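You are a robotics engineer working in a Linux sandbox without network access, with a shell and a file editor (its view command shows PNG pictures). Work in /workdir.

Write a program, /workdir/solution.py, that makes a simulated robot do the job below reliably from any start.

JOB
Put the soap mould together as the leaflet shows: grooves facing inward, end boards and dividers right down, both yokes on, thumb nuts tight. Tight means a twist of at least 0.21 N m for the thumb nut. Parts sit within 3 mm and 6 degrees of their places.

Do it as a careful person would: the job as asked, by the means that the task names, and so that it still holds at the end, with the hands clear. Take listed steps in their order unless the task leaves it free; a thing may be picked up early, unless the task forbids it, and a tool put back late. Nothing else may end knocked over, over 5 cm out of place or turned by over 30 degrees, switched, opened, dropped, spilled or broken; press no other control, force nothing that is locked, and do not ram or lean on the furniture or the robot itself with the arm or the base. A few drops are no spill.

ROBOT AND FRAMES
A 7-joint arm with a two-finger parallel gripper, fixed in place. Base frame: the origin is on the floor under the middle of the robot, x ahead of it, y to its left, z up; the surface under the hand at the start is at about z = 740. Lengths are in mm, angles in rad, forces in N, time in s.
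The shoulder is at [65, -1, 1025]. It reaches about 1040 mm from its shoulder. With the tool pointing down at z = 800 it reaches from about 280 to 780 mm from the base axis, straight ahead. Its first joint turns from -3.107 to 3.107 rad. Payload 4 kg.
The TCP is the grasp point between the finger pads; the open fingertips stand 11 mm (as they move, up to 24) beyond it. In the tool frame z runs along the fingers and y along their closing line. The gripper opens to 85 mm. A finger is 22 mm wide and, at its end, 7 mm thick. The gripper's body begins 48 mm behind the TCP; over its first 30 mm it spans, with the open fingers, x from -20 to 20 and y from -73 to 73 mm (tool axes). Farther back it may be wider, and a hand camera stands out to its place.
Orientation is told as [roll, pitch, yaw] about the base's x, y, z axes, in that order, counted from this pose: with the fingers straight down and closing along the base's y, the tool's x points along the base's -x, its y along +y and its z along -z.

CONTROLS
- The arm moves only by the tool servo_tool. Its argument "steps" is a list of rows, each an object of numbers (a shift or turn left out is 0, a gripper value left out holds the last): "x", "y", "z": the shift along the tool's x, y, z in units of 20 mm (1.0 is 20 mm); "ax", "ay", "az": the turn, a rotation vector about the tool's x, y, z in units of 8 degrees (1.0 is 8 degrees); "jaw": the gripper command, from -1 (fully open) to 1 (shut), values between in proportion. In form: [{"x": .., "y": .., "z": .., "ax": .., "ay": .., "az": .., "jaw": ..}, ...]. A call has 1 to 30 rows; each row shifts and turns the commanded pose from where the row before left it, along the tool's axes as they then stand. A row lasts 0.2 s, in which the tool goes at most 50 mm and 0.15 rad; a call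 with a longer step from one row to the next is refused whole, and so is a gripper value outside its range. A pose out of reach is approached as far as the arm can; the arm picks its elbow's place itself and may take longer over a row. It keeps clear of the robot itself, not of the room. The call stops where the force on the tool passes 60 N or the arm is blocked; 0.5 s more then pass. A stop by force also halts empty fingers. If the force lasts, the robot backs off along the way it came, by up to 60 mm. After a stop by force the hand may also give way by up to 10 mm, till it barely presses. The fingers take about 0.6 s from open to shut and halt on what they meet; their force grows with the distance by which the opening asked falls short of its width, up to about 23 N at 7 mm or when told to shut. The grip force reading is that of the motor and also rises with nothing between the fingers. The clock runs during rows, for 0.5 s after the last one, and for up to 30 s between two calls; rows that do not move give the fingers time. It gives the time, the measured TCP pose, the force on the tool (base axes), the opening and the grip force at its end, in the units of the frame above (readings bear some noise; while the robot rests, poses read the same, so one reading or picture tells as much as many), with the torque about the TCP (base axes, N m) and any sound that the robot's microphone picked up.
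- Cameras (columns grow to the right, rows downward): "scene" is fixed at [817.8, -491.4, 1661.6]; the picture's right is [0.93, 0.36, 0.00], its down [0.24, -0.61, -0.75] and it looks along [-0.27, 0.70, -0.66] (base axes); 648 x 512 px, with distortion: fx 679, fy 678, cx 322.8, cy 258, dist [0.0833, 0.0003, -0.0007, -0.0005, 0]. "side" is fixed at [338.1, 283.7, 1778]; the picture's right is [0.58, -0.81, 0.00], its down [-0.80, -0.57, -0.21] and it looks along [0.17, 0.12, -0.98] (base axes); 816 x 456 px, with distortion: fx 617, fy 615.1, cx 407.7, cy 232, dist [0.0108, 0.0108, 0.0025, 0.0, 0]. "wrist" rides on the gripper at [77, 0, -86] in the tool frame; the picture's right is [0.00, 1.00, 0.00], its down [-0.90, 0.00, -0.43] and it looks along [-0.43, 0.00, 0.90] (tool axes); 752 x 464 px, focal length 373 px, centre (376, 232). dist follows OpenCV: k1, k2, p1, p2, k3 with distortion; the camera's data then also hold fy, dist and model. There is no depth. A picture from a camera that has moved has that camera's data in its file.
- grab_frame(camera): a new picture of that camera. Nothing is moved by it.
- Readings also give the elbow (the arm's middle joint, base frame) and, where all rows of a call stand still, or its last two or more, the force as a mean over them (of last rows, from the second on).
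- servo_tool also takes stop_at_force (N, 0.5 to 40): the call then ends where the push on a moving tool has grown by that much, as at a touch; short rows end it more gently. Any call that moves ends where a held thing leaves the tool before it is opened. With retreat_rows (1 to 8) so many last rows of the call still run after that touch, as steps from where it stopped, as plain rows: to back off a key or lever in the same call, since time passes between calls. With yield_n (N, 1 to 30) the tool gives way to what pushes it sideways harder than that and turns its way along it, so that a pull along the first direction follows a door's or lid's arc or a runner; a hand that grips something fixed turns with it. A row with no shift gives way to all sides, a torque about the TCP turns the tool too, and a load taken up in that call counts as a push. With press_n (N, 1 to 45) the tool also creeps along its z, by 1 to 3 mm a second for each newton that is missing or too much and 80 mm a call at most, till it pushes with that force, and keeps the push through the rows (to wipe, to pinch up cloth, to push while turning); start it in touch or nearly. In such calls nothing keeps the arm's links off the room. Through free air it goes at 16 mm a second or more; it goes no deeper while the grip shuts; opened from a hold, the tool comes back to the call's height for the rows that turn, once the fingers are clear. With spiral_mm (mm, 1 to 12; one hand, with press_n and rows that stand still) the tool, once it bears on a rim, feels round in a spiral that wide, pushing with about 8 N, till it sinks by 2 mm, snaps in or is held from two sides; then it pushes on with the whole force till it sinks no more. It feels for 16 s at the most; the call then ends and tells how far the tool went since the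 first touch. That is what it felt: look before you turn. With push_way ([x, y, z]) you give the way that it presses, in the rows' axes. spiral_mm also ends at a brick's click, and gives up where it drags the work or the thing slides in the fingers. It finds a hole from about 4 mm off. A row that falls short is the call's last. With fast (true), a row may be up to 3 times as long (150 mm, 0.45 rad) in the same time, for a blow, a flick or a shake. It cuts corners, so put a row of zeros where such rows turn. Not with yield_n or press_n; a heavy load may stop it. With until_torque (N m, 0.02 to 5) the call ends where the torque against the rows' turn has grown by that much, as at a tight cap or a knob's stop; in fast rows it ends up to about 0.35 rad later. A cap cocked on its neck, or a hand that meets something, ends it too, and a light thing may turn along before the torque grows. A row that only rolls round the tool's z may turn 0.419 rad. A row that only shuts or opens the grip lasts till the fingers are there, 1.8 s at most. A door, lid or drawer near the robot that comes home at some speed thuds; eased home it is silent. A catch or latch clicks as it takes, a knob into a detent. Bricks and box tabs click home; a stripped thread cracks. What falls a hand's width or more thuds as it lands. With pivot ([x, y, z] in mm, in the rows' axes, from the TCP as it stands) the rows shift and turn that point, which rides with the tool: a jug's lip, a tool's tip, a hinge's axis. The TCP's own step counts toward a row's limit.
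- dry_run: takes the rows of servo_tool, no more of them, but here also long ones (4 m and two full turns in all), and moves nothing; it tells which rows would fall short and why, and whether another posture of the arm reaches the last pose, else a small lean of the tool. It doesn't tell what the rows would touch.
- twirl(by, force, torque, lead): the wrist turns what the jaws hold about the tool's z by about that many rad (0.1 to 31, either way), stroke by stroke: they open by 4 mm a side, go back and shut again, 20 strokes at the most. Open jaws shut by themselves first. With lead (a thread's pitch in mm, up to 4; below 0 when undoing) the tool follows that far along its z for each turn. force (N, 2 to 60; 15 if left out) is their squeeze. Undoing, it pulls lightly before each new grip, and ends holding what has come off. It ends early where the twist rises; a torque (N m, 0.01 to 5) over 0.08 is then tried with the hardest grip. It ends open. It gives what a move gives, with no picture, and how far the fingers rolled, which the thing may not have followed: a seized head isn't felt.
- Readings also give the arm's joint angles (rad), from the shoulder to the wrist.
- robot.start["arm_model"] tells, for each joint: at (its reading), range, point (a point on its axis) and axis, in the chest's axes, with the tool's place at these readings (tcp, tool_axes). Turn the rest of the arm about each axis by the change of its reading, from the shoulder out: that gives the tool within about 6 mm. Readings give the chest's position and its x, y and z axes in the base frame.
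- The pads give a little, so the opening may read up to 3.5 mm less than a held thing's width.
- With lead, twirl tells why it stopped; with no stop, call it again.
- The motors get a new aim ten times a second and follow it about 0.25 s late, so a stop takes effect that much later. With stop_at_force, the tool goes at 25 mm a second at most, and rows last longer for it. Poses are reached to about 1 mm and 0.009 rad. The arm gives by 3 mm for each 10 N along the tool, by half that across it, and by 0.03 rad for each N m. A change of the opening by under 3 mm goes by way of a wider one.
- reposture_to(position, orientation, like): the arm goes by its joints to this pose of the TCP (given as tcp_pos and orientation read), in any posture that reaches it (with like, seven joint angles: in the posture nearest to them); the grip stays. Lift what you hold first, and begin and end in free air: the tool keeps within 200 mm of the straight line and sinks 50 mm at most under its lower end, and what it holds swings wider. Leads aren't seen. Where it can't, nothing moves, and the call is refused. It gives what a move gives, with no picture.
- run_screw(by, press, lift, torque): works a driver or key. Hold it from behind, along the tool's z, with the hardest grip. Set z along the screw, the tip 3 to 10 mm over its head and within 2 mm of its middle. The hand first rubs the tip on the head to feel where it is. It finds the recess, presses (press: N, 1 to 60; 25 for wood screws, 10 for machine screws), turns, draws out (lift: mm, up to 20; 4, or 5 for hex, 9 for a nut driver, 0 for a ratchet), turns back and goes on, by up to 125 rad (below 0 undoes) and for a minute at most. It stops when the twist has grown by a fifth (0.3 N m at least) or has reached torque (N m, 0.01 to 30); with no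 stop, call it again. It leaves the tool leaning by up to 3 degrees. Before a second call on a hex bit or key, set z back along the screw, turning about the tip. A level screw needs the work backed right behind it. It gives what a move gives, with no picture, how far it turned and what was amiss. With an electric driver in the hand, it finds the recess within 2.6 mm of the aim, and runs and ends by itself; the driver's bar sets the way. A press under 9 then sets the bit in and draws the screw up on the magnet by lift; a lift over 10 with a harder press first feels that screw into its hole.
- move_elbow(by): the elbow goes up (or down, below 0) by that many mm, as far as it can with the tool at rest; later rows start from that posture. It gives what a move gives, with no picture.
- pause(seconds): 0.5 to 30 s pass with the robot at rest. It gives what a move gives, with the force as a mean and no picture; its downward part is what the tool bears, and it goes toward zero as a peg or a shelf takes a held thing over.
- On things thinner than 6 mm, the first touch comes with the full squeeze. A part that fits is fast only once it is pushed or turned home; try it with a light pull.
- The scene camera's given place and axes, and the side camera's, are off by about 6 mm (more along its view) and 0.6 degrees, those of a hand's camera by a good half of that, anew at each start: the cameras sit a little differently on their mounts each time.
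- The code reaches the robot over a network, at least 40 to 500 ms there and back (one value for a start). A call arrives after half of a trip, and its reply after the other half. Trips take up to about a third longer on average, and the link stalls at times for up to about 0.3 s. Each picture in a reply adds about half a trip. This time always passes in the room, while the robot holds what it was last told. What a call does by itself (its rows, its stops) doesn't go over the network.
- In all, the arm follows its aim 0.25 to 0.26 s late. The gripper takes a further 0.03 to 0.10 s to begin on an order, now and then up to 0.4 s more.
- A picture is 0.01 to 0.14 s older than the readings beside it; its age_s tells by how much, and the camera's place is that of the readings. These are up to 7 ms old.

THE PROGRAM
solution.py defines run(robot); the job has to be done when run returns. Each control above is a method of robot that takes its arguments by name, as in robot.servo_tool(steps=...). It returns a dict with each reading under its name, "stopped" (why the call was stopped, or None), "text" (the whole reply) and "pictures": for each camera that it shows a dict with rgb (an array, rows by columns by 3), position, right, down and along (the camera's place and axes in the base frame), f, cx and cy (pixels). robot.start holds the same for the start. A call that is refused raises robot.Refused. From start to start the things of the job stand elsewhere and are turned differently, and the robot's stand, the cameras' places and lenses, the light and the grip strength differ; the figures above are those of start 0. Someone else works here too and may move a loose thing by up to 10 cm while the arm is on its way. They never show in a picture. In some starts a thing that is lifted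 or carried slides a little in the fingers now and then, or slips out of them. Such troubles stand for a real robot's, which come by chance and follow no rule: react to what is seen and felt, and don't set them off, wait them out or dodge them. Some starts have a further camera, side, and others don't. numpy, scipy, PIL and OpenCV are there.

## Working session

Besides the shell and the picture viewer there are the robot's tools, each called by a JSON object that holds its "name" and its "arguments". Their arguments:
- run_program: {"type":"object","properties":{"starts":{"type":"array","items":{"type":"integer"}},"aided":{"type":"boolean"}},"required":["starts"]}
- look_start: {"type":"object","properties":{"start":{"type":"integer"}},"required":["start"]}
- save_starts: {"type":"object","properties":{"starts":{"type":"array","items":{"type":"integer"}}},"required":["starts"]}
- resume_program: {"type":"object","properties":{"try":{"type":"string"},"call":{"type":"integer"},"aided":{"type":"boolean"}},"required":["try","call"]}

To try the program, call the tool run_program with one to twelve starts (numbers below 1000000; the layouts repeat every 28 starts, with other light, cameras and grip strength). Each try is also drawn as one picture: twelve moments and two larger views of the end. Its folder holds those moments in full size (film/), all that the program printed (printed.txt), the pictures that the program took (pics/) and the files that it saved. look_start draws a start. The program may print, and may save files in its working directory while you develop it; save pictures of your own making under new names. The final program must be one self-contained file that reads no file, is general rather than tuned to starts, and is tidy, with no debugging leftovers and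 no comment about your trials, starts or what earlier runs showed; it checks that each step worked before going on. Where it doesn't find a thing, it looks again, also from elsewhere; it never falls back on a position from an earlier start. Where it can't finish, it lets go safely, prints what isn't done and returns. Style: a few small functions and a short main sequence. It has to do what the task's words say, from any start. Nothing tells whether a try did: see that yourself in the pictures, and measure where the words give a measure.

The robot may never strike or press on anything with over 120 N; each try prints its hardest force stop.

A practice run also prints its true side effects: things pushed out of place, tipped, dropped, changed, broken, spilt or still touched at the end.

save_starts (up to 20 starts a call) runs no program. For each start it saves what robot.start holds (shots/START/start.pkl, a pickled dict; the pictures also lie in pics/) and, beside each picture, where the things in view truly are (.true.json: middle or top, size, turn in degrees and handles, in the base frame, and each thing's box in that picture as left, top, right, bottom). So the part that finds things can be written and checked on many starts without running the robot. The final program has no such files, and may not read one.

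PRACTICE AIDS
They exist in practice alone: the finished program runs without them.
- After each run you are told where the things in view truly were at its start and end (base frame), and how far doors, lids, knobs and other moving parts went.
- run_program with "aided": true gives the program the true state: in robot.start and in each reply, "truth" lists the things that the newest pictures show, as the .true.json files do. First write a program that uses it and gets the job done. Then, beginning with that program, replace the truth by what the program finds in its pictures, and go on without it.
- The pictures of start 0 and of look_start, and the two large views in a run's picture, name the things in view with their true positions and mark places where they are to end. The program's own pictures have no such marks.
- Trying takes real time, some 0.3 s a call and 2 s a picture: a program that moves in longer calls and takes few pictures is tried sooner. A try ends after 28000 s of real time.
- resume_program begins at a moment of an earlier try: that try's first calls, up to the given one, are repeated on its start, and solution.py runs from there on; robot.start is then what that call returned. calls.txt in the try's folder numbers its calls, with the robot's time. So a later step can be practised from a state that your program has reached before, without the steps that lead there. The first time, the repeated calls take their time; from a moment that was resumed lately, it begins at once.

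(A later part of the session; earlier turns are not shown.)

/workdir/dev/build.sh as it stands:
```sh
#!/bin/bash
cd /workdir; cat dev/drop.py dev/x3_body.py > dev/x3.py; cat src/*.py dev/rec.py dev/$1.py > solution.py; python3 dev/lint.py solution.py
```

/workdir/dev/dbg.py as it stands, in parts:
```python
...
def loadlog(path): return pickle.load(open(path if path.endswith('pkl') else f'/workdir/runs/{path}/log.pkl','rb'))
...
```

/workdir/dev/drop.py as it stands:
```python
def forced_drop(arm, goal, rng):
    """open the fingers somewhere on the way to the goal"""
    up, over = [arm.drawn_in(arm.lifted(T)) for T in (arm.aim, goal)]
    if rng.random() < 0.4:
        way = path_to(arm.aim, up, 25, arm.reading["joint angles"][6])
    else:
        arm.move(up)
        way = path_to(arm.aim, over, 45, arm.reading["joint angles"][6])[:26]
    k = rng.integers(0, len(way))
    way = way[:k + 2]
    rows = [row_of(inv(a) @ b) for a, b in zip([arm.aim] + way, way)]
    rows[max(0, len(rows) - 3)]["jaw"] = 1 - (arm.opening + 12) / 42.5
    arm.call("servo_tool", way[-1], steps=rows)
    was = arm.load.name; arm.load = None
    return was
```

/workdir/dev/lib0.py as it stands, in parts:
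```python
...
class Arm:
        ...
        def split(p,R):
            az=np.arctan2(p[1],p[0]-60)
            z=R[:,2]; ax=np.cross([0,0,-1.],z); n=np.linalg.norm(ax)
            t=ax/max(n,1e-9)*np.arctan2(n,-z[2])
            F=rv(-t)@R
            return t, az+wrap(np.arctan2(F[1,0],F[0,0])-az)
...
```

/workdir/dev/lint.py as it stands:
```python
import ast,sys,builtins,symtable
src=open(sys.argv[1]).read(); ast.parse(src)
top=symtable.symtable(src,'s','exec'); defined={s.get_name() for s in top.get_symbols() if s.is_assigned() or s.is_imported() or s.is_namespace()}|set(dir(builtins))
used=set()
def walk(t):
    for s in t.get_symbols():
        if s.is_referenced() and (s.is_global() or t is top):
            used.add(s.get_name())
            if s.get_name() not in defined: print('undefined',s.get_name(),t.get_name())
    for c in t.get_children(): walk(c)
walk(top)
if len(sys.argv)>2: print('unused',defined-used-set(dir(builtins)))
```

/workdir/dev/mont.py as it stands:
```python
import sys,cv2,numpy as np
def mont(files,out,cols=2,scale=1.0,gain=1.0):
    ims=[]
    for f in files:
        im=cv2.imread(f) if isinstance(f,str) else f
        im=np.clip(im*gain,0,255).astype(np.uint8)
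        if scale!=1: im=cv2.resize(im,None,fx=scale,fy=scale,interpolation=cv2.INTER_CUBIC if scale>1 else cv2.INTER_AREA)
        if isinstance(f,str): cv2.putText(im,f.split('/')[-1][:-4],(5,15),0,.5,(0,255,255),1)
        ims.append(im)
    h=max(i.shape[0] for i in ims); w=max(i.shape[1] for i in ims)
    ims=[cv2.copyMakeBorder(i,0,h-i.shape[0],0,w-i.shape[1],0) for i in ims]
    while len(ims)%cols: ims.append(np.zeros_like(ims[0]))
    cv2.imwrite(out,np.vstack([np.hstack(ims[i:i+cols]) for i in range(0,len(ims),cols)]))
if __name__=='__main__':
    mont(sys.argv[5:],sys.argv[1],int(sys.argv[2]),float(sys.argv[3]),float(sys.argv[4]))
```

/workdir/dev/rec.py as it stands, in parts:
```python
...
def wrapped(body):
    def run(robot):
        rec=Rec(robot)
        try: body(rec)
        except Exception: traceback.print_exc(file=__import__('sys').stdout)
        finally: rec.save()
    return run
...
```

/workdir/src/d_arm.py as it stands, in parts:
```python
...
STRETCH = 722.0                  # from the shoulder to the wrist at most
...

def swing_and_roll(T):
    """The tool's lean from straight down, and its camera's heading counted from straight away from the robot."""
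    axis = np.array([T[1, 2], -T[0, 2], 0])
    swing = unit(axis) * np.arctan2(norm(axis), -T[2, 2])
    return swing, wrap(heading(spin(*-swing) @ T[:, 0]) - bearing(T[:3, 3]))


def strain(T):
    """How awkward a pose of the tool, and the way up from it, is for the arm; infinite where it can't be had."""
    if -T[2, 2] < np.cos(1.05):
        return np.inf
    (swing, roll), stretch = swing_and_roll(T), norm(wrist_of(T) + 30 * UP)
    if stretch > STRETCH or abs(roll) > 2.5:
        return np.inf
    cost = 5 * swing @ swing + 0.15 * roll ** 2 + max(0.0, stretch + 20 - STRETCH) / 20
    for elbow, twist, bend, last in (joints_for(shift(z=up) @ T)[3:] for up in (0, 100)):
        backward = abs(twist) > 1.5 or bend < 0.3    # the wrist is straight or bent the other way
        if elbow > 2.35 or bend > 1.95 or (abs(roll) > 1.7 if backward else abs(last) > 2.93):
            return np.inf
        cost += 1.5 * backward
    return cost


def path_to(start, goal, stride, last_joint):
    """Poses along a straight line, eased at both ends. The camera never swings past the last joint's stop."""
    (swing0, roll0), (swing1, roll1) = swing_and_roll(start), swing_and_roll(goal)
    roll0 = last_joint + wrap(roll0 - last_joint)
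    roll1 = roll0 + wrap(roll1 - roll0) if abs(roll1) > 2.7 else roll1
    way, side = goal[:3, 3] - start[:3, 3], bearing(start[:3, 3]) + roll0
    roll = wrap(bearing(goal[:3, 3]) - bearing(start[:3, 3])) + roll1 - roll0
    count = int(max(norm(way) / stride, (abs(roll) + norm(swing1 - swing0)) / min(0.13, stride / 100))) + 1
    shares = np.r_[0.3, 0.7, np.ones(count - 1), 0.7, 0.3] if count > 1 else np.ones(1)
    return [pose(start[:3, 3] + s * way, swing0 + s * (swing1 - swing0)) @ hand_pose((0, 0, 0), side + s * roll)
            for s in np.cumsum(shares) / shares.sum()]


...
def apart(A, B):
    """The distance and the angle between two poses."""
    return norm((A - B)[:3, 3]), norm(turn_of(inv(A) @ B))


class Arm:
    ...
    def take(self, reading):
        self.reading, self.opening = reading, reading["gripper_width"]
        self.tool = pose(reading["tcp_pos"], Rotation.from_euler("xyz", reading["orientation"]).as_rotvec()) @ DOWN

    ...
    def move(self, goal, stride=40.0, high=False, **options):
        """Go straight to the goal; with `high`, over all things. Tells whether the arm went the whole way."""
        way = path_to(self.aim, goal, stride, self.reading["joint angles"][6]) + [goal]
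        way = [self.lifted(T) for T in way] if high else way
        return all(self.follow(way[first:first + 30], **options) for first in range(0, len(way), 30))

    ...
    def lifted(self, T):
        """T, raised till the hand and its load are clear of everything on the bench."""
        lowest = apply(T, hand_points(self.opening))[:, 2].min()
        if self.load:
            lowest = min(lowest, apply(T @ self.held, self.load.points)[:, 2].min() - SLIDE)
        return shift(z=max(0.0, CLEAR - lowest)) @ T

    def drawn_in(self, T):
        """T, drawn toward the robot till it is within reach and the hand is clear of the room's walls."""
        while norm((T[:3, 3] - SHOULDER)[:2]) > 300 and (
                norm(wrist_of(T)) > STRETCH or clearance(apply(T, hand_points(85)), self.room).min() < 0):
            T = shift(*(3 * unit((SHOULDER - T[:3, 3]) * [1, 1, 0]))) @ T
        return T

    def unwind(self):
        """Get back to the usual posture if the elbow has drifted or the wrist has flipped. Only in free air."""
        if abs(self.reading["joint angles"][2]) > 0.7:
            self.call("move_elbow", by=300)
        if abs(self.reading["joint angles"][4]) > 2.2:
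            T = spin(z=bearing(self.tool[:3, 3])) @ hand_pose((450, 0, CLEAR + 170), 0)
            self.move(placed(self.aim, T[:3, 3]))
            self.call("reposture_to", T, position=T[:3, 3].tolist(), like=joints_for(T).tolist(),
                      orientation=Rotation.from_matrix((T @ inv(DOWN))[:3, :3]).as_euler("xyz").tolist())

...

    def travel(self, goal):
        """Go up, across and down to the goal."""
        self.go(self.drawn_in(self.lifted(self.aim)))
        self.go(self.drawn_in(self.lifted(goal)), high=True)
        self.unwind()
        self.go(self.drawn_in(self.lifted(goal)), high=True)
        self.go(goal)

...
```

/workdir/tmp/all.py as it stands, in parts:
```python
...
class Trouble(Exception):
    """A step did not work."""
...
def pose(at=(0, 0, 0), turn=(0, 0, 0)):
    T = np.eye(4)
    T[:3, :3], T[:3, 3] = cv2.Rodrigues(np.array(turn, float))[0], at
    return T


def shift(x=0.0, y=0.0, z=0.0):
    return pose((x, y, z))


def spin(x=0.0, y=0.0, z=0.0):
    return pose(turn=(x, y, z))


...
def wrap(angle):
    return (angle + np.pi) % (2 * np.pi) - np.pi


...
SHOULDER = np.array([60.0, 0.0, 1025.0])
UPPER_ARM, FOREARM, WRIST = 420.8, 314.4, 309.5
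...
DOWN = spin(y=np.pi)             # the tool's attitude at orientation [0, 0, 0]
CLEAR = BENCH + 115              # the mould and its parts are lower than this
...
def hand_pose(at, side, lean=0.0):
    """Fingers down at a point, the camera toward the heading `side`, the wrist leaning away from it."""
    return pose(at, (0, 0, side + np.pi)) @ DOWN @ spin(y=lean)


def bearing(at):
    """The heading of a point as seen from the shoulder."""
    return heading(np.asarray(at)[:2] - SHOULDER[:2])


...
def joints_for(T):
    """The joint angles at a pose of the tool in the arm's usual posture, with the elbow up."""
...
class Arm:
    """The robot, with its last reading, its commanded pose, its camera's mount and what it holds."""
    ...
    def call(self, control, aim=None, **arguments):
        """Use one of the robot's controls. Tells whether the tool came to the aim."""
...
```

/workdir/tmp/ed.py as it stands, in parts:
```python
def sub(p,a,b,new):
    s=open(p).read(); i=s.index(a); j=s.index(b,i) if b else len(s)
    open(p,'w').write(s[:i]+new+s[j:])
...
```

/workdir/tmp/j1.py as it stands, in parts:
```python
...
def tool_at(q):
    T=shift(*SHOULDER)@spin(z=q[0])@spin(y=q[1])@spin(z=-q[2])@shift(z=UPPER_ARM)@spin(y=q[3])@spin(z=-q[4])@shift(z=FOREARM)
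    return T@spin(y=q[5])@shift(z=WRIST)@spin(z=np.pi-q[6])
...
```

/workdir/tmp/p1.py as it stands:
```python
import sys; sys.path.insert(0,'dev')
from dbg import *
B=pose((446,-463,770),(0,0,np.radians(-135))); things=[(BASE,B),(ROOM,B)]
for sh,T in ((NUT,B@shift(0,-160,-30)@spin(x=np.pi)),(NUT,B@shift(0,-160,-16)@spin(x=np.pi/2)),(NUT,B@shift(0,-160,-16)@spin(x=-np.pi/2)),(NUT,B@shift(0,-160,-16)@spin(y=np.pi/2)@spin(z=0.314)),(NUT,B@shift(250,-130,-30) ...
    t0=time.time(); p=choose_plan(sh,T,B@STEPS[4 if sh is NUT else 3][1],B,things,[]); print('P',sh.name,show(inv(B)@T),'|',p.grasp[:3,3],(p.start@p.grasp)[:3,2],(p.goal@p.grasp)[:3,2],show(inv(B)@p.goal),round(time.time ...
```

```bash
cd /workdir; cat dev/rec.py; cat dev/dbg.py; tail -60 runs/030_start108/notes.txt | cut -c1-220; cat tmp/ed.py
```

```text
# ================= development only
import pickle, traceback
np.set_printoptions(suppress=True, linewidth=170, precision=2)
class Rec:
    def __init__(s, robot): s._r=robot; s.start=robot.start; s.Refused=robot.Refused; s.log=[('start',{},robot.start)]
    def __getattr__(s, name):
        def call(*a, **k):
            r=getattr(s._r,name)(*a,**k); s.log.append((name,k,r)); return r
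        return call
    def save(s): pickle.dump(s.log,open('log.pkl','wb'))
def truth(r,name): return [t for t in r.get('truth',[]) if t['name']==name]
def show(T): return f"{T[:3,3].round(1)} yaw {np.degrees(heading(T[:,0])):.1f} z {T[:3,2].round(3)}"
def brief(r): return ' '.join(f"{k[:5]}={r.get(k)}" for k in ('time','tcp_pos','force','wrist_torque','gripper_width','grip_force','stopped'))
def wrapped(body):
    def run(robot):
        rec=Rec(robot)
        try: body(rec)
        except Exception: traceback.print_exc(file=__import__('sys').stdout)
        finally: rec.save()
    return run
LOG=open('notes.txt','w')
def note(*a): print(*a,file=LOG,flush=True)
import sys, pickle, glob, time, os
import numpy as np, cv2
np.set_printoptions(suppress=True, linewidth=170, precision=2)
def load(upto='z'):
    src=''.join(open(f).read() for f in sorted(glob.glob('/workdir/src/*.py')) if os.path.basename(f)[0]<=upto)
    g={'note':lambda *a:None,'show':lambda T:'','brief':lambda r:''}; exec(compile(src,'all.py','exec'),g); open('/workdir/tmp/all.py','w').write(src); return g
globals().update({k:v for k,v in load().items() if not k.startswith('__')})
def draw(view, things, scale=2, others=(), floor=0., crop=None, gain=1.3):
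    im=np.clip(view.rgb[...,::-1]*gain,0,255).astype(np.uint8)
    im=cv2.resize(im,None,fx=scale,fy=scale,interpolation=cv2.INTER_CUBIC)
    alluv=[]
    for s,T in things:
        P,_=visible_edges(s,T,view,others,floor)
        if not len(P): continue
        uv=(view.pixels(apply(T,P))+.5)*scale-.5; alluv.append(uv)
        for u in uv: cv2.circle(im,(int(round(u[0]*8)),int(round(u[1]*8))),8,(255,255,0),-1,cv2.LINE_AA,3)
    if crop and alluv:
        c=np.vstack(alluv); c=(c.min(0)+c.max(0))/2
        im=cv2.getRectSubPix(im,crop,(float(round(c[0])),float(round(c[1]))))
    return im
def show(T): return f"{T[:3,3].round(1)} yaw {np.degrees(heading(T[:,0])):.1f} z {T[:3,2].round(3)}"
from mont import mont
def loadlog(path): return pickle.load(open(path if path.endswith('pkl') else f'/workdir/runs/{path}/log.pkl','rb'))
def views_of(log,mount=np.eye(4)):
    out=[]; op=85
    for name,k,r in log:
        op=r.get('gripper_width',op)
        if name=='grab_frame' and k['camera']=='wrist': out.append(View(r['pictures']['wrist'],mount,op))
    return out
def truths(log):
    seen={}
    for name,k,r in log:
        for t in r.get('truth',[]): seen[(t['name'],tuple(t['centre']))]=t
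    return list(seen.values())
def tool_of(r): return pose(r["tcp_pos"], Rotation.from_euler("xyz", r["orientation"]).as_rotvec()) @ DOWN
def calls(log,lo,hi):
    for i,(n,k,r) in enumerate(log[:hi]):
        if i>=lo: print(i,n[:5],len(k.get('steps',[])),{a:b for a,b in k.items() if a not in('steps','camera')} or '',r.get('tcp_pos',''),r.get('gripper_width',''),r.get('grip_force',''),r.get('force',''),r.get('wrist_torque',''),str(r.get('stopped') or '')[:50])
def view_at(log,i,m):
    op=[r['gripper_width'] for n,k,r in log[:i+1] if 'gripper_width' in r][-1]
    return View(log[i][2]['pictures']['wrist'],m,op)
def tr(log,i,name): return [(t['centre'],t['yaw'],t['tilt']) for t in log[i][2].get('truth',[]) if t['name']==name]
def recal(log):
    V=views_of(log[:[i for i,c in enumerate(log) if c[0]=='grab_frame'][3]+1]); b=[t for t in truths(log) if t['name']=='mould base'][0]
    B,sc=fit(BASE,pose(b['centre'][:2]+[770],(0,0,np.radians(b['yaw']))),V,[10,10,1,1e-4,1e-4,.05],(12,8,5,3,2,1,1),calibrate=True)
    return inv(V[1].given)@V[1].camera,B
base [ 517.2 -392.4  770.6] yaw -135.0 z [0. 0. 1.] 0.8760395570957912
spot grooved side [0.76, 0.69, 0.58, 0.52, 0.5]
examined grooved side [ 771.8 -236.6  798.5] yaw 45.1 z [-0.  0.  1.] 0.7319059822337488
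rack [('[ 732.7 -196.8  752. ] yaw -135.0 z [-0.  0.  1.]', np.float64(0.49125578207703025))]
  plan [-4.92  0.   -4.1 ] [ 0.3  -0.   -0.96] 12.0 [-0. 36. 47.] yaw 180.0 z [ 0. -0.  1.] 16
  hover [ 771.8 -236.9  798.7] yaw 45.0 z [-0.  0.  1.] 0.6490161212036092
  gripped False time=78.9 tcp_p=[767.9, -240.4, 793.6] force=[0.2, -0.4, -0.4] wrist=[-0.01, -0.04, -0.01] gripp=12.0 grip_=32.8 stopp=None
  hold [ 0.24 -0.13  0.39] [-0.15  0.01  0.06] 0.71
  lowered (0, 0) True [ 0.81  0.27 -0.56] [0.5, -0.1, 0.6]
  seated [ 0.47  0.59 -0.61] [0.2  0.09 0.09] 0.66
spot grooved side [0.7, 0.53, 0.51, 0.43, 0.43]
examined grooved side [ 732.8 -197.9  798.6] yaw -134.9 z [-0. -0.  1.] 0.7509678551397471
rack [('[ 732.6 -196.8  752. ] yaw -134.9 z [-0.  0.  1.]', np.float64(0.5848202724453465))]
  plan [ 1.66 -0.   -3.44] [-0.1  0.  -1. ] 12.0 [  0. -36.  47.] yaw 0.0 z [0. 0. 1.] 48
  hover [ 733.1 -197.9  798.8] yaw -134.9 z [0. 0. 1.] 0.8004528128326394
  gripped False time=169.9 tcp_p=[732.2, -199.2, 795.6] force=[0.0, 0.6, 1.2] wrist=[-0.01, 0.0, 0.0] gripp=11.8 grip_=32.7 stopp=None
  hold [  1.12   0.16 -17.03] [-0.01 -0.01  0.14] 0.85
  lowered (0, 0) True [-0.7  -0.24 -0.09] [0.5, -0.5, 0.5]
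  seated [-0.55 -0.17 -0.87] [-0.57  0.35  0.34] 0.71
spot end board [0.71, 0.69, 0.35, 0.32, 0.29]
examined end board [ 414.5 -593.8  798.5] yaw 45.2 z [-0.  0.  1.] 0.7404972456097266
rack []
  plan [-0.    0.    9.63] [ 0. -0. -1.] 8.0 [-64.1   0.   55. ] yaw -90.0 z [0. 0. 1.] 80
  hover [ 414.9 -593.5  798.6] yaw 45.1 z [-0.  0.  1.] 0.848017412538637
  gripped False time=252.3 tcp_p=[415.3, -593.3, 809.2] force=[0.1, 0.2, -0.4] wrist=[-0.01, -0.04, 0.01] gripp=8.0 grip_=33.2 stopp=None
  hold [-0.52 -0.39 -0.18] [ 0.05  0.05 -0.05] 0.82
  lowered (0, 0) True [ 0.4  -0.38 -1.39] [0.5, -0.4, 0.0]
  seated [ 0.75 -0.4  -1.15] [-1.87 -0.97  0.  ] 0.6
spot end board [0.7, 0.37, 0.35, 0.3, 0.28]
examined end board [ 375.9 -555.1  798.8] yaw 45.1 z [-0.01 -0.01  1.  ] 0.7069938835075168
rack [('[ 339.9 -589.6  752. ] yaw -135.3 z [ 0. -0.  1.]', np.float64(0.4797938716163242))]
  plan [-0.    0.    9.63] [ 0. -0. -1.] 8.0 [64.1 -0.  55. ] yaw -90.0 z [ 0. -0.  1.] 113
  hover [ 375.5 -555.   798.8] yaw 45.1 z [-0.01 -0.01  1.  ] 0.8590272689537274
  gripped False time=334.4 tcp_p=[374.6, -555.8, 808.0] force=[1.2, 0.7, 0.3] wrist=[0.02, 0.02, -0.01] gripp=7.9 grip_=33.1 stopp=None
  hold [-0.48 -0.28  0.27] [-0.01 -0.   -0.21] 0.69
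  lowered (0, 0) True [ 1.04 -0.4  -0.73] [-0.6, 0.6, 0.2]
  seated [-1.17  0.05 -0.79] [-2.36 -1.45  0.55] 0.7
spot divider [0.79, 0.74, 0.36, 0.32, 0.31]
examined divider [ 344.3 -664.3  799.3] yaw 45.1 z [-0. -0.  1.] 0.6672586559182146
rack [('[ 339.8 -589.6  752. ] yaw -135.2 z [-0.  0.  1.]', np.float64(0.5327991484117125))]
  plan [ 3.29 -0.   -1.78] [-0.2   0.   -0.98] 4.0 [-21.5   0.   55. ] yaw -90.0 z [0. 0. 1.] 145
  hover [ 344.  -664.3  799.3] yaw 45.1 z [-0.  0.  1.] 0.8491748303187455
  gripped False time=419.3 tcp_p=[345.5, -661.5, 798.1] force=[0.9, -0.7, 0.0] wrist=[-0.07, -0.01, -0.02] gripp=4.1 grip_=28.7 stopp=None
  hold [-0.4  -0.13  0.05] [ 0.14 -0.    0.07] 0.66
  lowered (0, 0) True [-0.03 -0.74 -0.3 ] [-0.4, 0.2, 0.5]
  seated [-0.2  -0.96 -0.64] [-0.6   0.57  0.05] 0.6
spot divider [0.68, 0.32, 0.31, 0.22, 0.19]
examined divider [ 304.9 -625.3  798.7] yaw 45.1 z [-0.01 -0.    1.  ] 0.698191829504614
rack [('[ 339.5 -589.7  752. ] yaw -135.0 z [0. 0. 1.]', np.float64(0.5584276724469033))]
  plan [-0.    0.   -1.45] [ 0. -0. -1.] 4.0 [21.5 -0.  55. ] yaw -90.0 z [ 0. -0.  1.] 179
  hover [ 304.7 -625.5  798.8] yaw 44.7 z [-0.01  0.01  1.  ] 0.8191113359747085
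  gripped False time=502.6 tcp_p=[305.7, -625.7, 796.9] force=[-0.6, 0.4, 0.1] wrist=[0.0, 0.03, 0.05] gripp=3.9 grip_=29.6 stopp=None
TROUBLE the divider slipped out of the fingers 193 time=516.9 tcp_p=[475.5, -437.3, 982.8] force=[0.5, -1.0, -0.1] wrist=[0.02, -0.02, 0.01] gripp=85.2 grip_=0.0 stopp=None
base again [-0.   -0.14 -0.  ] [ 0.   -0.   -0.03] 0.83
strays divider 205 [('[ 380.6 -514.6  754.6] yaw 57.4 z [-0.84  0.54  0.  ]', 0.73), ('[ 380.6 -514.6  754.6] yaw 57.4 z [-0.84  0.54  0.  ]', 0.73), ('[ 380.6 -514.6  754.6] yaw 57.4 z [-0.84  0.54  0.  ]', 0.73)]
strays divider 211 [('[ 380.5 -514.5  754.4] yaw 57.6 z [-0.84  0.54 -0.  ]', 0.85), ('[ 380.5 -514.5  754.4] yaw -122.4 z [-0.84  0.54 -0.  ]', 0.85), ('[ 380.5 -514.5  754.4] yaw -122.4 z [-0.84  0.54 -0.  ]', 0.85)]
  plan [  0.   -18.22 -20.61] [-0.    0.7  -0.72] 67.0 [  -0.  -160.    24.4] yaw -90.0 z [-0.  0.  1.] 211
  hover [ 380.7 -515.   754. ] yaw 57.6 z [-0.84  0.54 -0.  ] 0.8425476102819645
  gripped False time=654.8 tcp_p=[397.3, -527.3, 772.9] force=[-0.2, -1.4, -0.3] wrist=[-0.01, -0.02, -0.01] gripp=66.6 grip_=33.0 stopp=None
TROUBLE the divider slipped out of the fingers 233 time=700.1 tcp_p=[370.5, -507.3, 936.5] force=[-0.5, 0.7, -0.1] wrist=[0.02, 0.0, 0.02] gripp=85.3 grip_=0.0 stopp=None
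def sub(p,a,b,new):
    s=open(p).read(); i=s.index(a); j=s.index(b,i) if b else len(s)
    open(p,'w').write(s[:i]+new+s[j:])
def rep(p,a,b):
    s=open(p).read(); assert a in s,a; open(p,'w').write(s.replace(a,b))
```

```bash
cd /workdir; cat > tmp/r1.py <<'E'
import sys; sys.path.insert(0,'dev')
from dbg import *
log=loadlog('030_start108')
for i,(n,k,r) in enumerate(log):
    if i>=205 and 'joint angles' in r: print(i,n[:6],len(k.get('steps',[])),np.array(r['tcp_pos']),np.array(r['orientation']),np.array(r['joint angles']),r.get('gripper_width'),str(r.get('stopped') or '')[:60])
print(log[-3][2]['text'][:1500])
E
python3 tmp/r1.py; cat runs/030_start108/printed.txt | tail; tail -12 runs/030_start108/calls.txt | cut -c1-250
```

```text
205 servo_ 27 [ 403.7 -530.6  898.9] [-0.   -0.    0.75] [-0.86  0.9   0.35  0.95 -0.29  1.33 -1.24] 85.2 
207 servo_ 15 [ 405.  -530.5  900.2] [0.01 0.   2.15] [-0.98  0.9   0.04  0.93 -0.03  1.32  0.02] 85.2 
209 servo_ 15 [ 405.2 -528.8  899.2] [-0.    0.   -2.74] [-1.09  0.91 -0.25  0.93  0.2   1.33  1.29] 85.2 
211 servo_ 18 [ 363.4 -505.2  871.2] [-0.    0.79  2.58] [-1.82  0.83 -0.82  1.97 -0.26 -0.09  1.08] 85.2 
212 move_e 0 [ 363.5 -505.3  870.2] [-0.    0.79  2.58] [-1.46  0.66 -0.25  1.98  1.28 -0.37 -0.63] 85.2 
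213 servo_ 6 [ 365.5 -503.3  810. ] [0.   0.8  2.58] [-1.36  0.79 -0.11  2.01  0.99 -0.52 -0.33] 85.2 
215 servo_ 1 [ 365.6 -503.7  809.8] [-0.    0.81  2.57] [-1.35  0.8  -0.11  2.02  0.98 -0.52 -0.32] 79.1 
216 servo_ 7 [ 379.1 -511.9  797.2] [-0.    0.81  2.57] [-1.33  0.84 -0.11  1.97  0.95 -0.52 -0.31] 79.1 
217 servo_ 2 [ 377.9 -512.5  796.8] [-0.    0.81  2.57] [-1.33  0.84 -0.1   1.97  0.95 -0.52 -0.31] 79.1 
218 servo_ 2 [ 378.  -512.5  796.9] [-0.    0.81  2.57] [-1.33  0.84 -0.1   1.97  0.95 -0.52 -0.31] 79.1 
219 servo_ 13 [ 397.4 -527.3  772.7] [-0.01  0.8   2.58] [-1.3   0.91 -0.11  1.89  0.95 -0.49 -0.32] 79.1 
220 servo_ 1 [ 397.3 -527.3  772.9] [-0.01  0.8   2.58] [-1.3   0.91 -0.11  1.89  0.95 -0.5  -0.32] 66.6 
221 servo_ 7 [ 397.9 -527.3  791.3] [-0.01  0.8   2.58] [-1.3   0.87 -0.12  1.89  1.   -0.47 -0.39] 66.6 
222 servo_ 7 [ 397.7 -526.9  905.8] [-0.    0.8   2.58] [-1.49  0.66 -0.4   1.85  1.67 -0.24 -1.06] 66.6 
223 servo_ 24 [ 418.  -265.6  919.5] [-0.   -0.78 -2.36] [ 0.44  1.15  1.4   1.55  2.79 -1.29 -1.49] 66.6 
224 move_e 0 [ 418.2 -265.3  918.9] [-0.   -0.77 -2.36] [ 0.37  0.98  1.11  1.55  3.05 -1.23 -1.74] 66.6 
225 servo_ 30 [ 384.9 -267.7  979. ] [0.44 0.66 1.44] [ 0.49  1.09  1.56  1.61  2.81 -1.32  2.29] 66.6 
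226 servo_ 23 [ 376.7 -267.   995.9] [0.77 0.06 2.3 ] [ 0.47  0.89  1.34  1.62  3.06 -1.28  3.06] 66.6 
227 servo_ 30 [ 387.3 -398.3  949.5] [-0.31 -0.38 -0.71] [ 0.18  1.08  1.79  1.9   1.92 -1.15  1.05] 66.6 
228 servo_ 30 [ 398.9 -525.8  906. ] [-0.01  0.79  2.58] [-0.48  0.97  1.26  1.89  1.27 -1.29 -1.25] 66.6 
229 move_e 0 [ 398.2 -525.9  905.7] [-0.    0.8   2.58] [-0.94  0.63  0.41  1.88  1.46 -0.68 -1.07] 0.0 
230 servo_ 1 [ 398.4 -525.8  905.5] [-0.01  0.8   2.58] [-0.94  0.63  0.41  1.88  1.46 -0.68 -1.07] 72.7 
231 servo_ 7 [ 370.4 -507.3  936.7] [-0.01  0.8   2.58] [-0.96  0.53  0.43  1.94  1.56 -0.7  -1.11] 72.7 
232 servo_ 1 [ 370.5 -507.3  936.5] [-0.01  0.8   2.58] [-0.96  0.53  0.43  1.94  1.56 -0.7  -1.11] 85.3 
233 servo_ 23 [ 460.4 -441.7  943.2] [-0.24  0.13  1.5 ] [-0.21  1.22  1.82  1.46  1.65 -1.73 -3.06] 85.3 
234 move_e 0 [ 460.5 -442.1  943.7] [-0.24  0.13  1.5 ] [-0.21  1.21  1.8   1.46  1.66 -1.71 -3.06] 85.3 
235 servo_ 11 [ 460.1 -442.2  943.3] [-0.24  0.13  1.5 ] [-0.22  1.24  1.84  1.46  1.63 -1.75 -3.06] 85.3 
236 move_e 0 [ 460.3 -442.   943.4] [-0.24  0.13  1.5 ] [-0.21  1.22  1.82  1.46  1.64 -1.74 -3.06] 85.3 
time: 706.1
tcp_pos: [460.5, -442.1, 943.7]
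orientation: [-0.243, 0.133, 1.497]
force: [-1.2, 0.5, -0.4]
wrist_torque: [0.0, 0.01, -0.03]
gripper_width: 85.3
grip_force: 0.0
joint angles: [-0.211, 1.206, 1.798, 1.457, 1.66, -1.714, -3.065]
elbow: [443.6, -95.3, 1169.1]
out of reach, approached as far as the arm can: row 1
chest position: [0.0, 0.1, 1024.7]
chest axes: [[1.0, 0.0, 0.0], [0.0, 1.0, 0.0], [0.0, 0.0, 1.0]]
Trying again: the divider slipped out of the fingers
Trying again: the divider slipped out of the fingers
Stopped: the arm did not get where it was sent (None). Not done: the second divider, the first clamp yoke, the second clamp yoke, the first thumb nut, the second thumb nut.
225 674.3 s servo_tool
226 677.1 s servo_tool
227 684.6 s servo_tool
228 691.6 s servo_tool
229 694.6 s move_elbow
230 696.4 s servo_tool
231 698.8 s servo_tool
232 700.1 s servo_tool
233 704.7 s servo_tool
234 706.1 s move_elbow
235 707.4 s servo_tool
236 708.8 s move_elbow
```

```bash
cd /workdir; cp -r src tmp/src_v7; cat > dev/x7.py <<'E'
def run(robot):
    arm = Arm(robot)
    print(arm.reading["joint angles"], arm.reading["tcp_pos"])
    def rep(T, like=True):
        k = dict(position=T[:3, 3].tolist(), orientation=Rotation.from_matrix((T @ inv(DOWN))[:3, :3]).as_euler("xyz").tolist())
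        if like: k["like"] = joints_for(T).tolist()
        try:
            arm.call("reposture_to", T, **k); print("OK", arm.reading["time"], arm.reading["joint angles"], arm.reading["tcp_pos"], arm.reading["stopped"], arm.reading["text"].split("]]")[-1]); return True
        except Trouble as e: print("NO", np.round(T[:3,3]), e); return False
    b = bearing(arm.tool[:3, 3])
    for r, h in ((450, 170), (450, 50), (550, 100), (400, 300)):
        if rep(spin(z=b) @ hand_pose((r, 0, CLEAR + h), 0)): break
run = wrapped(run)
E
bash dev/build.sh x7 | grep -v ' top$'
```

```text
(no output)
```

{"name": "resume_program", "arguments": {"try": "030_start108", "call": 236, "aided": true}}

```text
start 108: the program ran to its end; ended at 708 s after 1 calls; force stops 0; side effects: none; picture: runs/031_start108/film.png
truly, at the start (base frame, mm): grooved side middle [733.0, -198.0, 771.0], turned -135.0 degrees; end board middle [375.0, -555.0, 771.0], turned -135.0 degrees; divider middle [305.0, -626.0, 771.0], turned -135.0 degrees; clamp yoke middle [721.0, -38.0, 751.0], turned -161.0 degrees; grooved side middle [771.0, -237.0, 771.0], turned 45.0 degrees; end board middle [414.0, -594.0, 771.0], turned -135.0 degrees; divider middle [344.0, -665.0, 771.0], turned -135.0 degrees; clamp yoke middle [584.0, -140.0, 748.0], turned -95.0 degrees; thumb nut middle [347.0, -474.0, 759.0], turned 52.0 degrees; thumb nut middle [191.0, -542.0, 747.0], turned 134.0 degrees; dividers board middle [340.0, -590.0, 746.0], turned -135.0 degrees
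truly, at the end (base frame, mm): grooved side middle [492.0, -367.0, 790.0], turned -135.0 degrees; end board middle [471.0, -437.0, 797.0], turned -45.0 degrees; divider middle [414.0, -477.0, 767.0], turned 20.0 degrees; clamp yoke middle [721.0, -38.0, 751.0], turned -161.0 degrees; grooved side middle [542.0, -418.0, 790.0], turned 45.0 degrees; end board middle [562.0, -347.0, 797.0], turned -45.0 degrees; divider middle [533.0, -377.0, 797.0], turned -45.0 degrees; clamp yoke middle [584.0, -140.0, 748.0], turned -95.0 degrees; thumb nut middle [347.0, -475.0, 759.0], turned 53.0 degrees; thumb nut middle [191.0, -542.0, 747.0], turned 134.0 degrees; dividers board middle [340.0, -591.0, 746.0], turned -135.0 degrees; mould base middle [517.0, -393.0, 791.0], turned -135.0 degrees
[0.14, 0.747, 1.292, 1.67, -0.108, 0.862, -3.053] [343.0, -436.9, 1008.7]
OK 707.7 [-1.084, 0.286, 0.04, 1.587, -0.007, 1.267, 0.127] [244.9, -377.3, 1025.3] None
```

```bash
cd /workdir; cat > dev/x7.py <<'E'
def fk(q):
    return shift(*SHOULDER)@spin(z=q[0])@spin(y=q[1])@spin(z=-q[2])@shift(z=UPPER_ARM)@spin(y=q[3])@spin(z=-q[4])@shift(z=FOREARM)@spin(y=q[5])@shift(z=WRIST)@spin(z=np.pi-q[6])
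def run(robot):
    arm = Arm(robot)
    print(arm.reading["joint angles"], arm.reading["tcp_pos"])
    def rep(T, like):
        k = dict(position=T[:3, 3].tolist(), orientation=Rotation.from_matrix((T @ inv(DOWN))[:3, :3]).as_euler("xyz").tolist())
        k["like"] = list(map(float, like))
        try:
            arm.call("reposture_to", T, **k); print("OK", arm.reading["time"], arm.reading["joint angles"], arm.reading["tcp_pos"], arm.reading["stopped"], arm.reading["gripper_width"], arm.reading["text"].split("]]")[-1]); return True
        except Trouble as e: print("NO", np.round(T[:3,3]), e); return False
    b = bearing(arm.tool[:3, 3])
    for r, h in ((450, 170), (450, 50), (550, 100), (400, 300)):
        T = spin(z=b) @ hand_pose((r, 0, CLEAR + h), 0)
        if rep(T, joints_for(T)): return
    T = spin(z=b) @ hand_pose((450, 0, CLEAR + 170), 0)
    q0, q1 = np.array(arm.reading["joint angles"]), joints_for(T)
    for s in np.linspace(0, 1, 7)[1:]:
        q = q0 + s * (q1 - q0)
        print(q, fk(q)[:3, 3])
        if fk(q)[2, 3] < 880: print("low"); break
        rep(fk(q), q)
run = wrapped(run)
E
bash dev/build.sh x7 | grep -v ' top$'
```

```text
(no output)
```

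{"name": "resume_program", "arguments": {"try": "030_start108", "call": 224, "aided": true}}

```text
start 108: the program ran to its end; ended at 661 s after 1 calls; force stops 0; side effects: none; picture: runs/032_start108/film.png
truly, at the start (base frame, mm): grooved side middle [733.0, -198.0, 771.0], turned -135.0 degrees; end board middle [375.0, -555.0, 771.0], turned -135.0 degrees; divider middle [305.0, -626.0, 771.0], turned -135.0 degrees; clamp yoke middle [721.0, -38.0, 751.0], turned -161.0 degrees; grooved side middle [771.0, -237.0, 771.0], turned 45.0 degrees; end board middle [414.0, -594.0, 771.0], turned -135.0 degrees; divider middle [344.0, -665.0, 771.0], turned -135.0 degrees; clamp yoke middle [584.0, -140.0, 748.0], turned -95.0 degrees; thumb nut middle [347.0, -474.0, 759.0], turned 52.0 degrees; thumb nut middle [191.0, -542.0, 747.0], turned 134.0 degrees; dividers board middle [340.0, -590.0, 746.0], turned -135.0 degrees
truly, at the end (base frame, mm): grooved side middle [492.0, -367.0, 790.0], turned -135.0 degrees; end board middle [471.0, -437.0, 797.0], turned -45.0 degrees; divider middle [414.0, -477.0, 767.0], turned 20.0 degrees; clamp yoke middle [721.0, -38.0, 751.0], turned -161.0 degrees; grooved side middle [542.0, -418.0, 790.0], turned 45.0 degrees; end board middle [562.0, -347.0, 797.0], turned -45.0 degrees; divider middle [533.0, -377.0, 797.0], turned -45.0 degrees; clamp yoke middle [584.0, -140.0, 748.0], turned -95.0 degrees; thumb nut middle [347.0, -475.0, 759.0], turned 53.0 degrees; thumb nut middle [191.0, -542.0, 747.0], turned 134.0 degrees; mould base middle [517.0, -393.0, 791.0], turned -135.0 degrees; dividers board middle [340.0, -591.0, 746.0], turned -135.0 degrees
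[-0.384, 0.717, -0.284, 1.552, 0.768, 1.511, 0.606] [409.2, -260.2, 929.5]
OK 660.8 [-0.721, 0.251, 0.016, 1.634, -0.002, 1.257, 0.093] [360.3, -269.0, 1025.6] None 0.0
```

```bash
cd /workdir; python3 - <<'E'
import sys; sys.path.insert(0,'tmp')
from ed import *
p='src/d_arm.py'
rep(p,'''def swing_and_roll(T):''','''def tool_at(joints):
    """The tool's pose at these joint angles."""
    turn, pitch, drift, elbow, twist, bend, last = joints
    T = pose(SHOULDER, (0, 0, turn)) @ spin(y=pitch) @ spin(z=-drift) @ shift(z=UPPER_ARM) @ spin(y=elbow)
    return T @ spin(z=-twist) @ shift(z=FOREARM) @ spin(y=bend) @ shift(z=WRIST) @ spin(z=np.pi - last)


def swing_and_roll(T):''')
sub(p,'''    cost = 5 * swing @ swing''','''def path_to''','''    for elbow, twist, bend, last in (joints_for(shift(z=up) @ T)[3:] for up in (0, 100)):
        if elbow > 2.35 or abs(twist) > 1.5 or not 0.3 < bend < 1.95 or abs(last) > 2.93:
            return np.inf
    return 5 * swing @ swing + 0.15 * roll ** 2 + max(0.0, stretch + 20 - STRETCH) / 20


''')
rep(p,'''def path_to(start, goal, stride, last_joint):
    """Poses along a straight line, eased at both ends. The camera never swings past the last joint's stop."""''','''def path_to(start, goal, stride, joints):
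    """Poses along a straight line, eased at both ends. The camera never swings past the last joint's stop."""''')
rep(p,'''    roll0 = last_joint + wrap(roll0 - last_joint)
''','''    roll0 = joints[4] + joints[6] + wrap(roll0 - joints[4] - joints[6])
''')
rep(p,'''path_to(self.aim, goal, stride, self.reading["joint angles"][6])''','''path_to(self.aim, goal, stride, self.joints)''')
rep(p,'''        self.reading, self.opening = reading, reading["gripper_width"]
''','''        self.reading, self.opening, self.joints = reading, reading["gripper_width"], reading["joint angles"]
''')
sub(p,'''    def unwind(self):''','''    def travel(self''','''    def reposture(self, joints):
        """Go to these joint angles, in steps that keep above everything."""
        for like in np.linspace(self.joints, joints, 5)[1:]:
            T = self.drawn_in(self.lifted(tool_at(like)))
            self.call("reposture_to", T, position=T[:3, 3].tolist(), like=like.tolist(),
                      orientation=Rotation.from_matrix((T @ inv(DOWN))[:3, :3]).as_euler("xyz").tolist())

    def unwind(self):
        """Get back to the usual posture if the elbow has drifted or the wrist has flipped. Only in free air."""
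        if abs(self.joints[2]) > 0.7:
            self.call("move_elbow", by=300)
        if abs(self.joints[2]) > 1.1 or abs(self.joints[4]) > 2 or self.joints[5] < 0:
            self.reposture(joints_for(spin(z=bearing(self.tool[:3, 3])) @ hand_pose((450, 0, CLEAR + 170), 0)))

    def go(self, goal, high=False):
        """Move through free air, with a second go if the arm falls short."""
        if np.greater(apart(self.aim, goal), (1.5, 0.02)).any() and not self.move(goal, high=high):
            if high and not self.reading["stopped"]:
                self.unwind()
            if self.reading["stopped"] or not (self.move(goal, 25, high) or apart(self.tool, goal)[0] < 30):
                raise Trouble("the arm did not get where it was sent (%s)" % self.reading["stopped"])

''')
E
grep -n 'joint angles' src/*.py
cat > dev/x7.py <<'E'
def run(robot):
    arm = Arm(robot)
    b = bearing(arm.tool[:3, 3])
    for q in ([0.37, 0.68, 1.11, 1.55, 3.0, -1.23, -1.74], [-0.21, 1.0, 1.8, 1.46, 1.66, -1.71, -3.0], [0, 0.3, 0, 1.9, -2.9, -1.0, 2.9], [-0.9, 0.5, 0.4, 1.9, 1.46, -0.68, -1.07]):
        q = np.array(q); q[0] += b - bearing(tool_at(q)[:3, 3])
        print("wind", q, tool_at(q)[:3, 3])
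        try: arm.reposture(q)
        except Trouble as e: print("NO", e)
        print(" at", arm.joints, arm.reading["tcp_pos"], arm.reading["time"])
        n = len(robot.log)
        try: arm.travel(spin(z=b) @ hand_pose((550, 0, CLEAR + 50), 1.0))
        except Trouble as e: print("NO", e)
        for name, k, r in robot.log[n:]: print("   ", name[:6], r["joint angles"], r["tcp_pos"], r["stopped"])
run = wrapped(run)
E
bash dev/build.sh x7 | grep -v ' top$'; python3 tmp/p1.py
```

```text
src/d_arm.py:27:    """The joint angles at a pose of the tool in the arm's usual posture, with the elbow up."""
src/d_arm.py:36:    """The tool's pose at these joint angles."""
src/d_arm.py:97:        self.reading, self.opening, self.joints = reading, reading["gripper_width"], reading["joint angles"]
src/d_arm.py:153:        """Go to these joint angles, in steps that keep above everything."""
P thumb nut [  -0. -160.  -30.] yaw -0.0 z [ 0. -0. -1.] | [-13.41  -0.   -25.01] [-0.55 -0.55 -0.62] [ 0.36  0.62 -0.7 ] [  -7.2 -161.9   -7.3] yaw -165.0 z [-0.96 -0.26  0.13] 5.2
P thumb nut [  -0. -160.  -16.] yaw -0.0 z [ 0. -1.  0.] | [20.2  -0.    0.61] [ 0.4   0.02 -0.92] [ 0.56  0.37 -0.74] [  -4.2 -161.1   -6.2] yaw -6.6 z [-0.55 -0.15  0.82] 1.4
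P thumb nut [  -0. -160.  -16.] yaw -0.0 z [-0.  1.  0.] | [-20.66   0.    -1.44] [-0.34 -0.1  -0.94] [-0.3  -0.67 -0.68] [   3.  -157.    -6.2] yaw 23.4 z [0.41 0.41 0.82] 1.1
P thumb nut [  -0. -160.  -16.] yaw 90.0 z [ 1. -0.  0.] | [-19.32   0.     7.41] [ 0.57  0.2  -0.8 ] [ 0.83  0.13 -0.54] [90.   0.  79.5] yaw 144.0 z [-0. -0.  1.] 0.7
P thumb nut [ 250. -130.  -30.] yaw -0.0 z [ 0. -0. -1.] | [-13.41  -0.   -25.01] [-0.55 -0.55 -0.62] [ 0.36  0.62 -0.7 ] [  -7.2 -161.9   -7.3] yaw -165.0 z [-0.96 -0.26  0.13] 5.4
P thumb nut [ -0. 120. -30.] yaw -0.0 z [ 0. -0. -1.] | [  1.3   -0.   -26.44] [ 0.05 -0.09 -1.  ] [ 0.07 -0.07 -1.  ] [  -0. -160.  -23.] yaw -93.0 z [ 0. -0. -1.] 109.6
P thumb nut [  0. -85. -30.] yaw -0.0 z [ 0. -0. -1.] | [  5.01  -0.   -25.35] [ 0.21 -0.11 -0.97] [ 0.23 -0.05 -0.97] [  -0. -160.  -23.] yaw -57.0 z [ 0. -0. -1.] 112.1
P clamp yoke [  -0. -160.  -30.] yaw -0.0 z [ 0. -0. -1.] | [-44.66   0.   -24.4 ] [-0.57 -0.57 -0.59] [ 0.41  0.71 -0.57] [  -7.8 -162.1   24.7] yaw -165.0 z [-0.91 -0.24  0.32] 1.8
P clamp yoke [-400. -100.  -30.] yaw -0.0 z [ 0. -0. -1.] | [ 44.66  -0.   -24.4 ] [ 0.57  0.57 -0.59] [ 0.41  0.71 -0.57] [  -7.8 -162.1   24.7] yaw 15.0 z [-0.91 -0.24  0.32] 1.3
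P clamp yoke [  -0. -160.  -30.] yaw 90.0 z [ 0. -0. -1.] | [ 29.68  -0.   -29.36] [-0.03  0.03 -1.  ] [-0.04  0.   -1.  ] [  -0. -160.  -30.] yaw 135.0 z [ 0.  0. -1.] 12.1
```

{"name": "run_program", "arguments": {"starts": [108], "aided": true}}

```text
start 108: the program ran to its end; ended at 148 s after 44 calls; force stops 0; side effects: none; picture: runs/033_start108/film.png
truly, at the start (base frame, mm): grooved side middle [733.0, -198.0, 771.0], turned -135.0 degrees; end board middle [375.0, -555.0, 771.0], turned -135.0 degrees; divider middle [305.0, -626.0, 771.0], turned -135.0 degrees; clamp yoke middle [721.0, -38.0, 751.0], turned -161.0 degrees; grooved side middle [771.0, -237.0, 771.0], turned 45.0 degrees; end board middle [414.0, -594.0, 771.0], turned -135.0 degrees; divider middle [344.0, -665.0, 771.0], turned -135.0 degrees; clamp yoke middle [584.0, -140.0, 748.0], turned -95.0 degrees; thumb nut middle [347.0, -474.0, 759.0], turned 52.0 degrees; thumb nut middle [191.0, -542.0, 747.0], turned 134.0 degrees; dividers board middle [340.0, -590.0, 746.0], turned -135.0 degrees
truly, at the end (base frame, mm): grooved side middle [733.0, -198.0, 771.0], turned -135.0 degrees; end board middle [375.0, -555.0, 771.0], turned -135.0 degrees; divider middle [305.0, -626.0, 771.0], turned -135.0 degrees; clamp yoke middle [721.0, -38.0, 751.0], turned -161.0 degrees; grooved side middle [771.0, -237.0, 771.0], turned 45.0 degrees; end board middle [414.0, -594.0, 771.0], turned -135.0 degrees; divider middle [344.0, -665.0, 771.0], turned -135.0 degrees; clamp yoke middle [584.0, -140.0, 748.0], turned -95.0 degrees; thumb nut middle [347.0, -474.0, 759.0], turned 52.0 degrees; thumb nut middle [191.0, -542.0, 747.0], turned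 134.0 degrees; dividers board middle [340.0, -590.0, 746.0], turned -135.0 degrees
25.0] None
    servo_ [-1.827, 0.707, -0.201, 1.304, 0.147, 1.147, 1.005] [-21.6, -547.8, 906.7] None
wind [-1.    1.    1.8   1.46  1.66 -1.71 -3.  ] [  37.33 -587.93 1055.9 ]
 at [-0.955, 0.932, 1.768, 1.482, 1.74, -1.662, -3.005] [37.7, -588.3, 1056.1] 51.2
    servo_ [-1.112, 1.103, 1.497, 1.342, 2.039, -1.611, -1.309] [-21.5, -548.3, 905.8] None
    move_e [-1.515, 0.71, 0.38, 1.321, 2.871, -1.159, -1.836] [-22.1, -549.0, 905.8] None
    repost [-1.592, 0.621, 0.295, 1.363, 2.143, -0.541, -1.337] [3.3, -754.3, 1045.3] None
    repost [-1.672, 0.543, 0.206, 1.386, 1.41, 0.068, -0.831] [-164.7, -768.3, 1170.7] None
    repost [-1.761, 0.466, 0.105, 1.412, 0.705, 0.693, -0.351] [-246.5, -609.7, 1097.1] None
    repost [-1.831, 0.387, 0.03, 1.44, -0.01, 1.316, 0.143] [-67.1, -445.0, 1025.2] None
    servo_ [-1.824, 0.709, -0.197, 1.302, 0.143, 1.143, 1.007] [-21.0, -549.2, 906.4] None
wind [-1.44  0.3   0.    1.9  -2.9  -1.    2.9 ] [  45.73 -369.94  939.12]
 at [-1.454, 0.298, -0.021, 1.902, -2.889, -1.0, 2.892] [46.0, -369.7, 939.3] 89.9
    servo_ [-2.22, 1.45, -2.005, 1.456, -1.621, -2.046, 3.06] [-4.9, -507.8, 912.6] None
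    move_e [-2.225, 1.438, -1.988, 1.452, -1.635, -2.03, 3.063] [-5.0, -508.5, 913.1] None
    repost [-2.093, 1.143, -1.391, 1.422, -1.265, -1.117, 2.304] [53.7, -750.9, 964.8] None
    repost [-1.986, 0.906, -0.923, 1.428, -0.763, -0.333, 1.506] [164.1, -815.7, 1066.0] None
    repost [-1.908, 0.656, -0.466, 1.433, -0.435, 0.485, 0.881] [159.4, -697.5, 1013.0] None
    repost [-1.789, 0.382, 0.058, 1.449, -0.021, 1.311, 0.152] [-57.0, -446.2, 1024.7] None
    servo_ [-1.827, 0.709, -0.194, 1.304, 0.138, 1.143, 1.009] [-22.0, -548.7, 905.6] None
wind [-1.56  0.5   0.4   1.9   1.46 -0.68 -1.07] [  36.01 -621.98  983.56]
 at [-1.56, 0.487, 0.403, 1.915, 1.457, -0.677, -1.061] [36.3, -621.6, 983.5] 124.7
    servo_ [-1.339, 0.77, 0.728, 1.337, 2.625, -1.222, -1.651] [-22.2, -548.6, 905.6] None
    move_e [-1.504, 0.712, 0.401, 1.323, 2.857, -1.161, -1.82] [-22.5, -549.0, 905.7] None
    repost [-1.593, 0.621, 0.293, 1.356, 2.164, -0.545, -1.351] [0.7, -753.9, 1044.9] None
    repost [-1.658, 0.545, 0.234, 1.393, 1.491, 0.061, -0.918] [-166.7, -767.3, 1169.2] None
    repost [-1.765, 0.464, 0.101, 1.415, 0.714, 0.693, -0.356] [-247.7, -608.2, 1096.4] None
    repost [-1.847, 0.384, 0.007, 1.447, -0.005, 1.307, 0.134] [-66.3, -445.1, 1025.2] None
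    servo_ [-1.836, 0.717, -0.213, 1.297, 0.155, 1.148, 0.995] [-22.7, -549.4, 903.4] None
```

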